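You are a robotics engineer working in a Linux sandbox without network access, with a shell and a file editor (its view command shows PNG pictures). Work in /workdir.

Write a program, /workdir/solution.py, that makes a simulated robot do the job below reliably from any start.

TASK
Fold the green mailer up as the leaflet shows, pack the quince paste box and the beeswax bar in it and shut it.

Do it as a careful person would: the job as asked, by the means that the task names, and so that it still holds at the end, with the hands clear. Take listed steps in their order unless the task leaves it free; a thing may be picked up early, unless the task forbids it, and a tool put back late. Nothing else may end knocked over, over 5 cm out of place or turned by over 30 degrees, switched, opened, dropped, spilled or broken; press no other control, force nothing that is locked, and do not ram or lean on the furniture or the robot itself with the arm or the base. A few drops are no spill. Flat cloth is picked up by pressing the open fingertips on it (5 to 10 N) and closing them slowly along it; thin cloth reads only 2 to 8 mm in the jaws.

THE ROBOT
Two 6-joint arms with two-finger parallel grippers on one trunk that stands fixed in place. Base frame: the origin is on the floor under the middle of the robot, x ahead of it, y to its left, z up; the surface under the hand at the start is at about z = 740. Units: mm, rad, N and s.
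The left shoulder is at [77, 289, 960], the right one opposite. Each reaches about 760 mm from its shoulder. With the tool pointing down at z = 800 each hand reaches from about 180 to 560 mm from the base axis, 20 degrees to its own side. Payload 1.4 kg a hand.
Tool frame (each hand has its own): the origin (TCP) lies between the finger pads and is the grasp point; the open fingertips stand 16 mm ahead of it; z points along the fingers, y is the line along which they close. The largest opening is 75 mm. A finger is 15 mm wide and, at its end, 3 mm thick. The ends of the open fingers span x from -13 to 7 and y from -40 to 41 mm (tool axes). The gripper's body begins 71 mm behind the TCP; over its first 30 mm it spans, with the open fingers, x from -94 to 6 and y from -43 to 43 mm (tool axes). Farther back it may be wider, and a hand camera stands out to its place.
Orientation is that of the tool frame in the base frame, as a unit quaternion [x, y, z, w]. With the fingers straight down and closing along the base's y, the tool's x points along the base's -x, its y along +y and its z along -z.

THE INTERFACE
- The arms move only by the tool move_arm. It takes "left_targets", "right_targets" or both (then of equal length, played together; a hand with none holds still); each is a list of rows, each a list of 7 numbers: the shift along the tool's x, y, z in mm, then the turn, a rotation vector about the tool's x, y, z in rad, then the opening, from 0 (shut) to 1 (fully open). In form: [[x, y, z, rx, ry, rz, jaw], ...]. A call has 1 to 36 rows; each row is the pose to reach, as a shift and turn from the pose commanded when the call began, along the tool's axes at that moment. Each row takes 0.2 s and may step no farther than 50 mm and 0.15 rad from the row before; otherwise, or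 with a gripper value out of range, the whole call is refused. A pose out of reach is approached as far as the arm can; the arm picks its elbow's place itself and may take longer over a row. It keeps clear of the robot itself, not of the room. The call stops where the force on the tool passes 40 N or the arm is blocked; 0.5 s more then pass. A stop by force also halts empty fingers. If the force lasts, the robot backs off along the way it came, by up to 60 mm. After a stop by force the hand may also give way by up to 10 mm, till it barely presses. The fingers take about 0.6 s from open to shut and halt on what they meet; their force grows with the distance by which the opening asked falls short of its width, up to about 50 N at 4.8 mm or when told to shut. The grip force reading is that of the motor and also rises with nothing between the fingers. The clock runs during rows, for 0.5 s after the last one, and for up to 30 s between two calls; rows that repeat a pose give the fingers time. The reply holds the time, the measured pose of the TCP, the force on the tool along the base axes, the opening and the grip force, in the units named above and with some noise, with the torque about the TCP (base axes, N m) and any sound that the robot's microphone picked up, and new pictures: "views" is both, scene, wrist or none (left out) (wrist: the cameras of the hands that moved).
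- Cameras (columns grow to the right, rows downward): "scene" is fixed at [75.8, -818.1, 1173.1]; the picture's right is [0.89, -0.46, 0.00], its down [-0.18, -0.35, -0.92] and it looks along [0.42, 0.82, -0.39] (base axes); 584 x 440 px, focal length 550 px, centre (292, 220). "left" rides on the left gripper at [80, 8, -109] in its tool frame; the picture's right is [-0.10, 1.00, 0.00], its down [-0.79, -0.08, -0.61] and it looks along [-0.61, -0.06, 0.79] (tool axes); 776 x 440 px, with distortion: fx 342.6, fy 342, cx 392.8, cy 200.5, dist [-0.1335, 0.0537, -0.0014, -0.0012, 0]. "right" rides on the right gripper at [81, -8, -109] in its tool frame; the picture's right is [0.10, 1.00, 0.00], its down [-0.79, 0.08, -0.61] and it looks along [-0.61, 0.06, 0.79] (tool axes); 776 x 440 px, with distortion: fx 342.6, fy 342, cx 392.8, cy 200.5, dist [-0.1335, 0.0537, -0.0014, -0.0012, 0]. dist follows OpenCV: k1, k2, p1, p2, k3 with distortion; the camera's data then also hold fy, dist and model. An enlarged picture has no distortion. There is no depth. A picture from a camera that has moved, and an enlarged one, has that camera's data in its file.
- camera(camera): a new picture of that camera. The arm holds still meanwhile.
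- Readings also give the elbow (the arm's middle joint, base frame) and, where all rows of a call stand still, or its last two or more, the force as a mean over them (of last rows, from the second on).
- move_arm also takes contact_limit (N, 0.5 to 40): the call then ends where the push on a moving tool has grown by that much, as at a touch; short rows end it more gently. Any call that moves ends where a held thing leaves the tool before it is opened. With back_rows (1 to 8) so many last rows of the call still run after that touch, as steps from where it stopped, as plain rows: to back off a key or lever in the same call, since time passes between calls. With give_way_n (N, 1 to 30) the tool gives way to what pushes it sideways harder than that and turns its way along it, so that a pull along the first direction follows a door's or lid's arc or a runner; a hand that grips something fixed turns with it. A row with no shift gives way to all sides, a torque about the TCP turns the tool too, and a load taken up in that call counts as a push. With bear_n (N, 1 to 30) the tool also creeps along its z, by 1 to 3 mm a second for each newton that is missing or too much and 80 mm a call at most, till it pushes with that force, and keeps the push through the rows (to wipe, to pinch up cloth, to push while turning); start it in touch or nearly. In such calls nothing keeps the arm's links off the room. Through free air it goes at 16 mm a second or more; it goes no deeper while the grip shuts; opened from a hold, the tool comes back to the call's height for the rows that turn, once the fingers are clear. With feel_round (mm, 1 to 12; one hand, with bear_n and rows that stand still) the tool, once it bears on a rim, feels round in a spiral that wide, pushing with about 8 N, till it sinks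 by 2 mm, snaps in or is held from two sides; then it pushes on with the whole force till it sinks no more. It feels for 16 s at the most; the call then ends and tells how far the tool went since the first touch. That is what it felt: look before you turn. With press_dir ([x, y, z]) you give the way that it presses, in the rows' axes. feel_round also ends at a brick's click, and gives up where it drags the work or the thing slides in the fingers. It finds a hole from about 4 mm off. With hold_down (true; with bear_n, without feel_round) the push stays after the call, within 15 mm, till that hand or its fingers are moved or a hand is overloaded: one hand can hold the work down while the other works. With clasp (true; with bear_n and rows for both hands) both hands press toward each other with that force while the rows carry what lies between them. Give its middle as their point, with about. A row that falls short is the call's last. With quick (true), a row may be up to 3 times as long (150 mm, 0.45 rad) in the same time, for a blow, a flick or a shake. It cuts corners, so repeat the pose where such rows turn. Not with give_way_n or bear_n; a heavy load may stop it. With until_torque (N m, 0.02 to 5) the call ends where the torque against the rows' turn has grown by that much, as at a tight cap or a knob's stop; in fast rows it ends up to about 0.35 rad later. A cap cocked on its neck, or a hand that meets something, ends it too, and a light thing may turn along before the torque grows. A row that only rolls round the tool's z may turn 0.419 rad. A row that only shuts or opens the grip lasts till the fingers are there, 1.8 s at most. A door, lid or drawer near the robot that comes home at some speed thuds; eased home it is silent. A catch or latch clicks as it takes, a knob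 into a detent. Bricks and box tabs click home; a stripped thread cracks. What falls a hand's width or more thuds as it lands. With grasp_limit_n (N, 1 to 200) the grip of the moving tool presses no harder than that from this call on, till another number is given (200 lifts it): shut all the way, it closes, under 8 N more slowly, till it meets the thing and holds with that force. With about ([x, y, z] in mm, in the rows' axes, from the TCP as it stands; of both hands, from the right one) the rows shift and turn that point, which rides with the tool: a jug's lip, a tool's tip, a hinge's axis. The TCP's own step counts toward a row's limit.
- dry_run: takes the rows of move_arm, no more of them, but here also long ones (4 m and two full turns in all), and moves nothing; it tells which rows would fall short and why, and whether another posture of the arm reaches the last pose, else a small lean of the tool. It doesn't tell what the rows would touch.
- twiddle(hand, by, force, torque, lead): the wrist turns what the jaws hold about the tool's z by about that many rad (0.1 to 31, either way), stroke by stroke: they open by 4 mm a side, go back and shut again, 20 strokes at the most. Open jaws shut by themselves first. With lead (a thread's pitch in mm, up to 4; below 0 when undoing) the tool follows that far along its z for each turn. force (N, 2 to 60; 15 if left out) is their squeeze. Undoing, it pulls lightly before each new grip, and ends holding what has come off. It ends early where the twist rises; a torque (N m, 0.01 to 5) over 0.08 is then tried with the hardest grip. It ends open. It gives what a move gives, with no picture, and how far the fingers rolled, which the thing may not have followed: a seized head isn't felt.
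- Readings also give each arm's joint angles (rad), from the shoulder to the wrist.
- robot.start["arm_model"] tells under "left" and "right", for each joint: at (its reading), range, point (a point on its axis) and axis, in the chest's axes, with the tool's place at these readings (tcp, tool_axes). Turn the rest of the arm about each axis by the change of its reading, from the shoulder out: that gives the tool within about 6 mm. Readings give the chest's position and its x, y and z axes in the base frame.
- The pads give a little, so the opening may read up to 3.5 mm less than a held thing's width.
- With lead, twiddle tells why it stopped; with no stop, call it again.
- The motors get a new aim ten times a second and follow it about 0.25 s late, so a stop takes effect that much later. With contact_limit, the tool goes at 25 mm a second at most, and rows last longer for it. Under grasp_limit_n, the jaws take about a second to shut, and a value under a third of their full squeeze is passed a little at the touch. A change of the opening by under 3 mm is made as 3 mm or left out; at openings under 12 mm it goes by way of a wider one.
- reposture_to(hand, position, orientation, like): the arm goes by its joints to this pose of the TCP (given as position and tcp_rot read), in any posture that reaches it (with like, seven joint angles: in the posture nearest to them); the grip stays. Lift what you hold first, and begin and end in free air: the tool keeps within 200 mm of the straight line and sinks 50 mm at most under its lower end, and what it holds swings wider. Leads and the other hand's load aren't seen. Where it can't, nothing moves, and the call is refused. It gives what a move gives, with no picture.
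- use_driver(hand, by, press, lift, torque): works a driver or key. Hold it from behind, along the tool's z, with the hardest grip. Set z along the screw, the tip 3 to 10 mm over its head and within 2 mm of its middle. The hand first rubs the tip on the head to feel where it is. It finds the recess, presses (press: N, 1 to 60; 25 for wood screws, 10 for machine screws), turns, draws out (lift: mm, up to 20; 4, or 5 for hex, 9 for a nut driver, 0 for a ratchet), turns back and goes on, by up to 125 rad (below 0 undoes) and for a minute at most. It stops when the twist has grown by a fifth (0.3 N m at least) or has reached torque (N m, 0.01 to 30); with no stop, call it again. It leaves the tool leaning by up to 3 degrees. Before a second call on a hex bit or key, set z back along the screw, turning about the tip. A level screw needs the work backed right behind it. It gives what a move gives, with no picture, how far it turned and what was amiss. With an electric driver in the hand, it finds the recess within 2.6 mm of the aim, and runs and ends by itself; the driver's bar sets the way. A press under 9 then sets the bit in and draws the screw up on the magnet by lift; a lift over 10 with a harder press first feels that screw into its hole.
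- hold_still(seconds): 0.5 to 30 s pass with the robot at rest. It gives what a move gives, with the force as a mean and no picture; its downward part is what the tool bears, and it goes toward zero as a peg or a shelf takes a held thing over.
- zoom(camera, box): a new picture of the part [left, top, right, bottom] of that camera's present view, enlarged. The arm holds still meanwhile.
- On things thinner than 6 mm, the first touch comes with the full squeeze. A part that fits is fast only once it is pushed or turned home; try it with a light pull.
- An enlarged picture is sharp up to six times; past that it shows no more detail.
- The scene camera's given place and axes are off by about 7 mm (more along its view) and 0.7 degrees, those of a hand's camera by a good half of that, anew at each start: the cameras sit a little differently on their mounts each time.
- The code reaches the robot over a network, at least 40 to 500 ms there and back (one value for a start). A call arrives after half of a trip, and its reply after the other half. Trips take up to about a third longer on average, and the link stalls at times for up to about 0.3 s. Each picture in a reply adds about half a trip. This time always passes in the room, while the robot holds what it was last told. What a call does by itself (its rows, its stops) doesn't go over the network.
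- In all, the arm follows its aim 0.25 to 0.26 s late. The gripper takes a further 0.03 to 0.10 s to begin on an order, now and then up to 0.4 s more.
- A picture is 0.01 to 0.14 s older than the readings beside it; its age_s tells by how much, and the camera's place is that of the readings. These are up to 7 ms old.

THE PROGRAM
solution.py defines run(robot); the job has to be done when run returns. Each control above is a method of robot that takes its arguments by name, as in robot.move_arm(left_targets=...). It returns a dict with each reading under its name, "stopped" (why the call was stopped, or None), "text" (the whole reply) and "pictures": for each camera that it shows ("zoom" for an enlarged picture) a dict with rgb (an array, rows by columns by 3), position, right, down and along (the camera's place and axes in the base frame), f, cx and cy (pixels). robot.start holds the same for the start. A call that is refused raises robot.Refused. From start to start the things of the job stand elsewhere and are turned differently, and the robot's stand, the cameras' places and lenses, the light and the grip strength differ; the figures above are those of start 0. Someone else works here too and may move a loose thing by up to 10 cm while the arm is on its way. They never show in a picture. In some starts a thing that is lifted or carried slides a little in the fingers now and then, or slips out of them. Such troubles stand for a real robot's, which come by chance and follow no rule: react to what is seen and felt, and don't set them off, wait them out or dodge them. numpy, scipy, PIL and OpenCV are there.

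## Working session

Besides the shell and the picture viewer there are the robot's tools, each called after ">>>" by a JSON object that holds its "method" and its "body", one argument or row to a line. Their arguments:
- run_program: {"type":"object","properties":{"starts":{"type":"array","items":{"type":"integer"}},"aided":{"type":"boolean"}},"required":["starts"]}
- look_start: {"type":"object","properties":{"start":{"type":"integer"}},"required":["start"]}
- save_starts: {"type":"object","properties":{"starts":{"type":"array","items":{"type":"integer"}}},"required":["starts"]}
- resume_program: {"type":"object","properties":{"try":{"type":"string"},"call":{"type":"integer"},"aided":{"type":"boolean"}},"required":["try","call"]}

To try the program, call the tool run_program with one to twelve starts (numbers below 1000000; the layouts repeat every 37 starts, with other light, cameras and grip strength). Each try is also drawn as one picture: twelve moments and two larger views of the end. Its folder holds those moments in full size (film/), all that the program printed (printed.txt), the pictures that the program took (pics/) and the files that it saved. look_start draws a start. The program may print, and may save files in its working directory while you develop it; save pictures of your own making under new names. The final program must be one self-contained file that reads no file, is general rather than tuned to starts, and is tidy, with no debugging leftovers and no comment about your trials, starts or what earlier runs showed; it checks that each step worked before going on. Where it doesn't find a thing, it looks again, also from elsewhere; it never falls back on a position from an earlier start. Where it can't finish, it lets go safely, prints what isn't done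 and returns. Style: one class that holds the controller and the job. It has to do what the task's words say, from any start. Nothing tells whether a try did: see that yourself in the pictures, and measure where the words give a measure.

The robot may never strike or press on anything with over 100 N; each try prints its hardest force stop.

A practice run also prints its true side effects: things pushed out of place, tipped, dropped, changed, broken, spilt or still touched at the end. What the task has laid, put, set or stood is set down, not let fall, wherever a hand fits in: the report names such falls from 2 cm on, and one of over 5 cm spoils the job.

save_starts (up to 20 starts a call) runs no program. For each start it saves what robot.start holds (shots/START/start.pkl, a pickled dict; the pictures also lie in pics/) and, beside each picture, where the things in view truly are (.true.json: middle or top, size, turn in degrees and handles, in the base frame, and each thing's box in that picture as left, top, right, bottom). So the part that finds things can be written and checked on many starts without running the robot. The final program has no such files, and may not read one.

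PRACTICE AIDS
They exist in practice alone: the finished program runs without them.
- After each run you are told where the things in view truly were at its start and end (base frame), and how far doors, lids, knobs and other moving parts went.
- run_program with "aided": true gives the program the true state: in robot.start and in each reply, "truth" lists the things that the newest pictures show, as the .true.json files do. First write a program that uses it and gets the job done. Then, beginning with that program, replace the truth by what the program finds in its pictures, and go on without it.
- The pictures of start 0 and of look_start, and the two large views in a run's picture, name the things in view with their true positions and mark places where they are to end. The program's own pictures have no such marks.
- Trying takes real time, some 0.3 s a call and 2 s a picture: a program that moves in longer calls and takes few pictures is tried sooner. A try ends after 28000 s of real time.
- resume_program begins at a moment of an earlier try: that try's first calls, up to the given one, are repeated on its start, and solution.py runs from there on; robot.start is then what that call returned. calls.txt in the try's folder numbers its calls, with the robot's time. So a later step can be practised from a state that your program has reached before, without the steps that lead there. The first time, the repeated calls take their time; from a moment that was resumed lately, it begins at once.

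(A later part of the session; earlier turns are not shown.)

View /workdir/m106_goods.png

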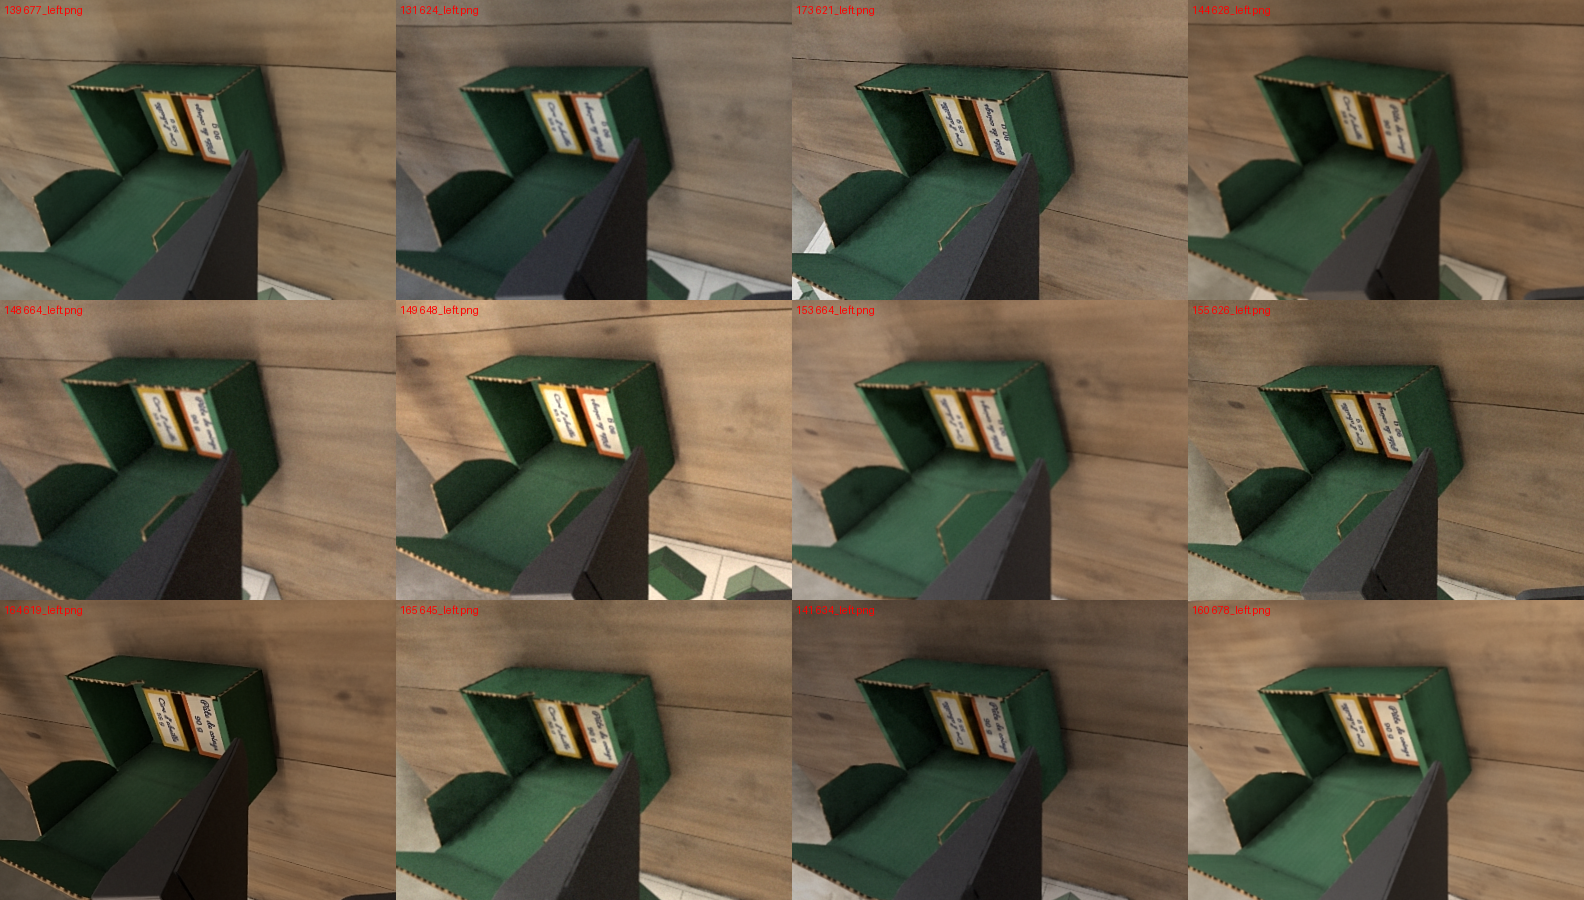

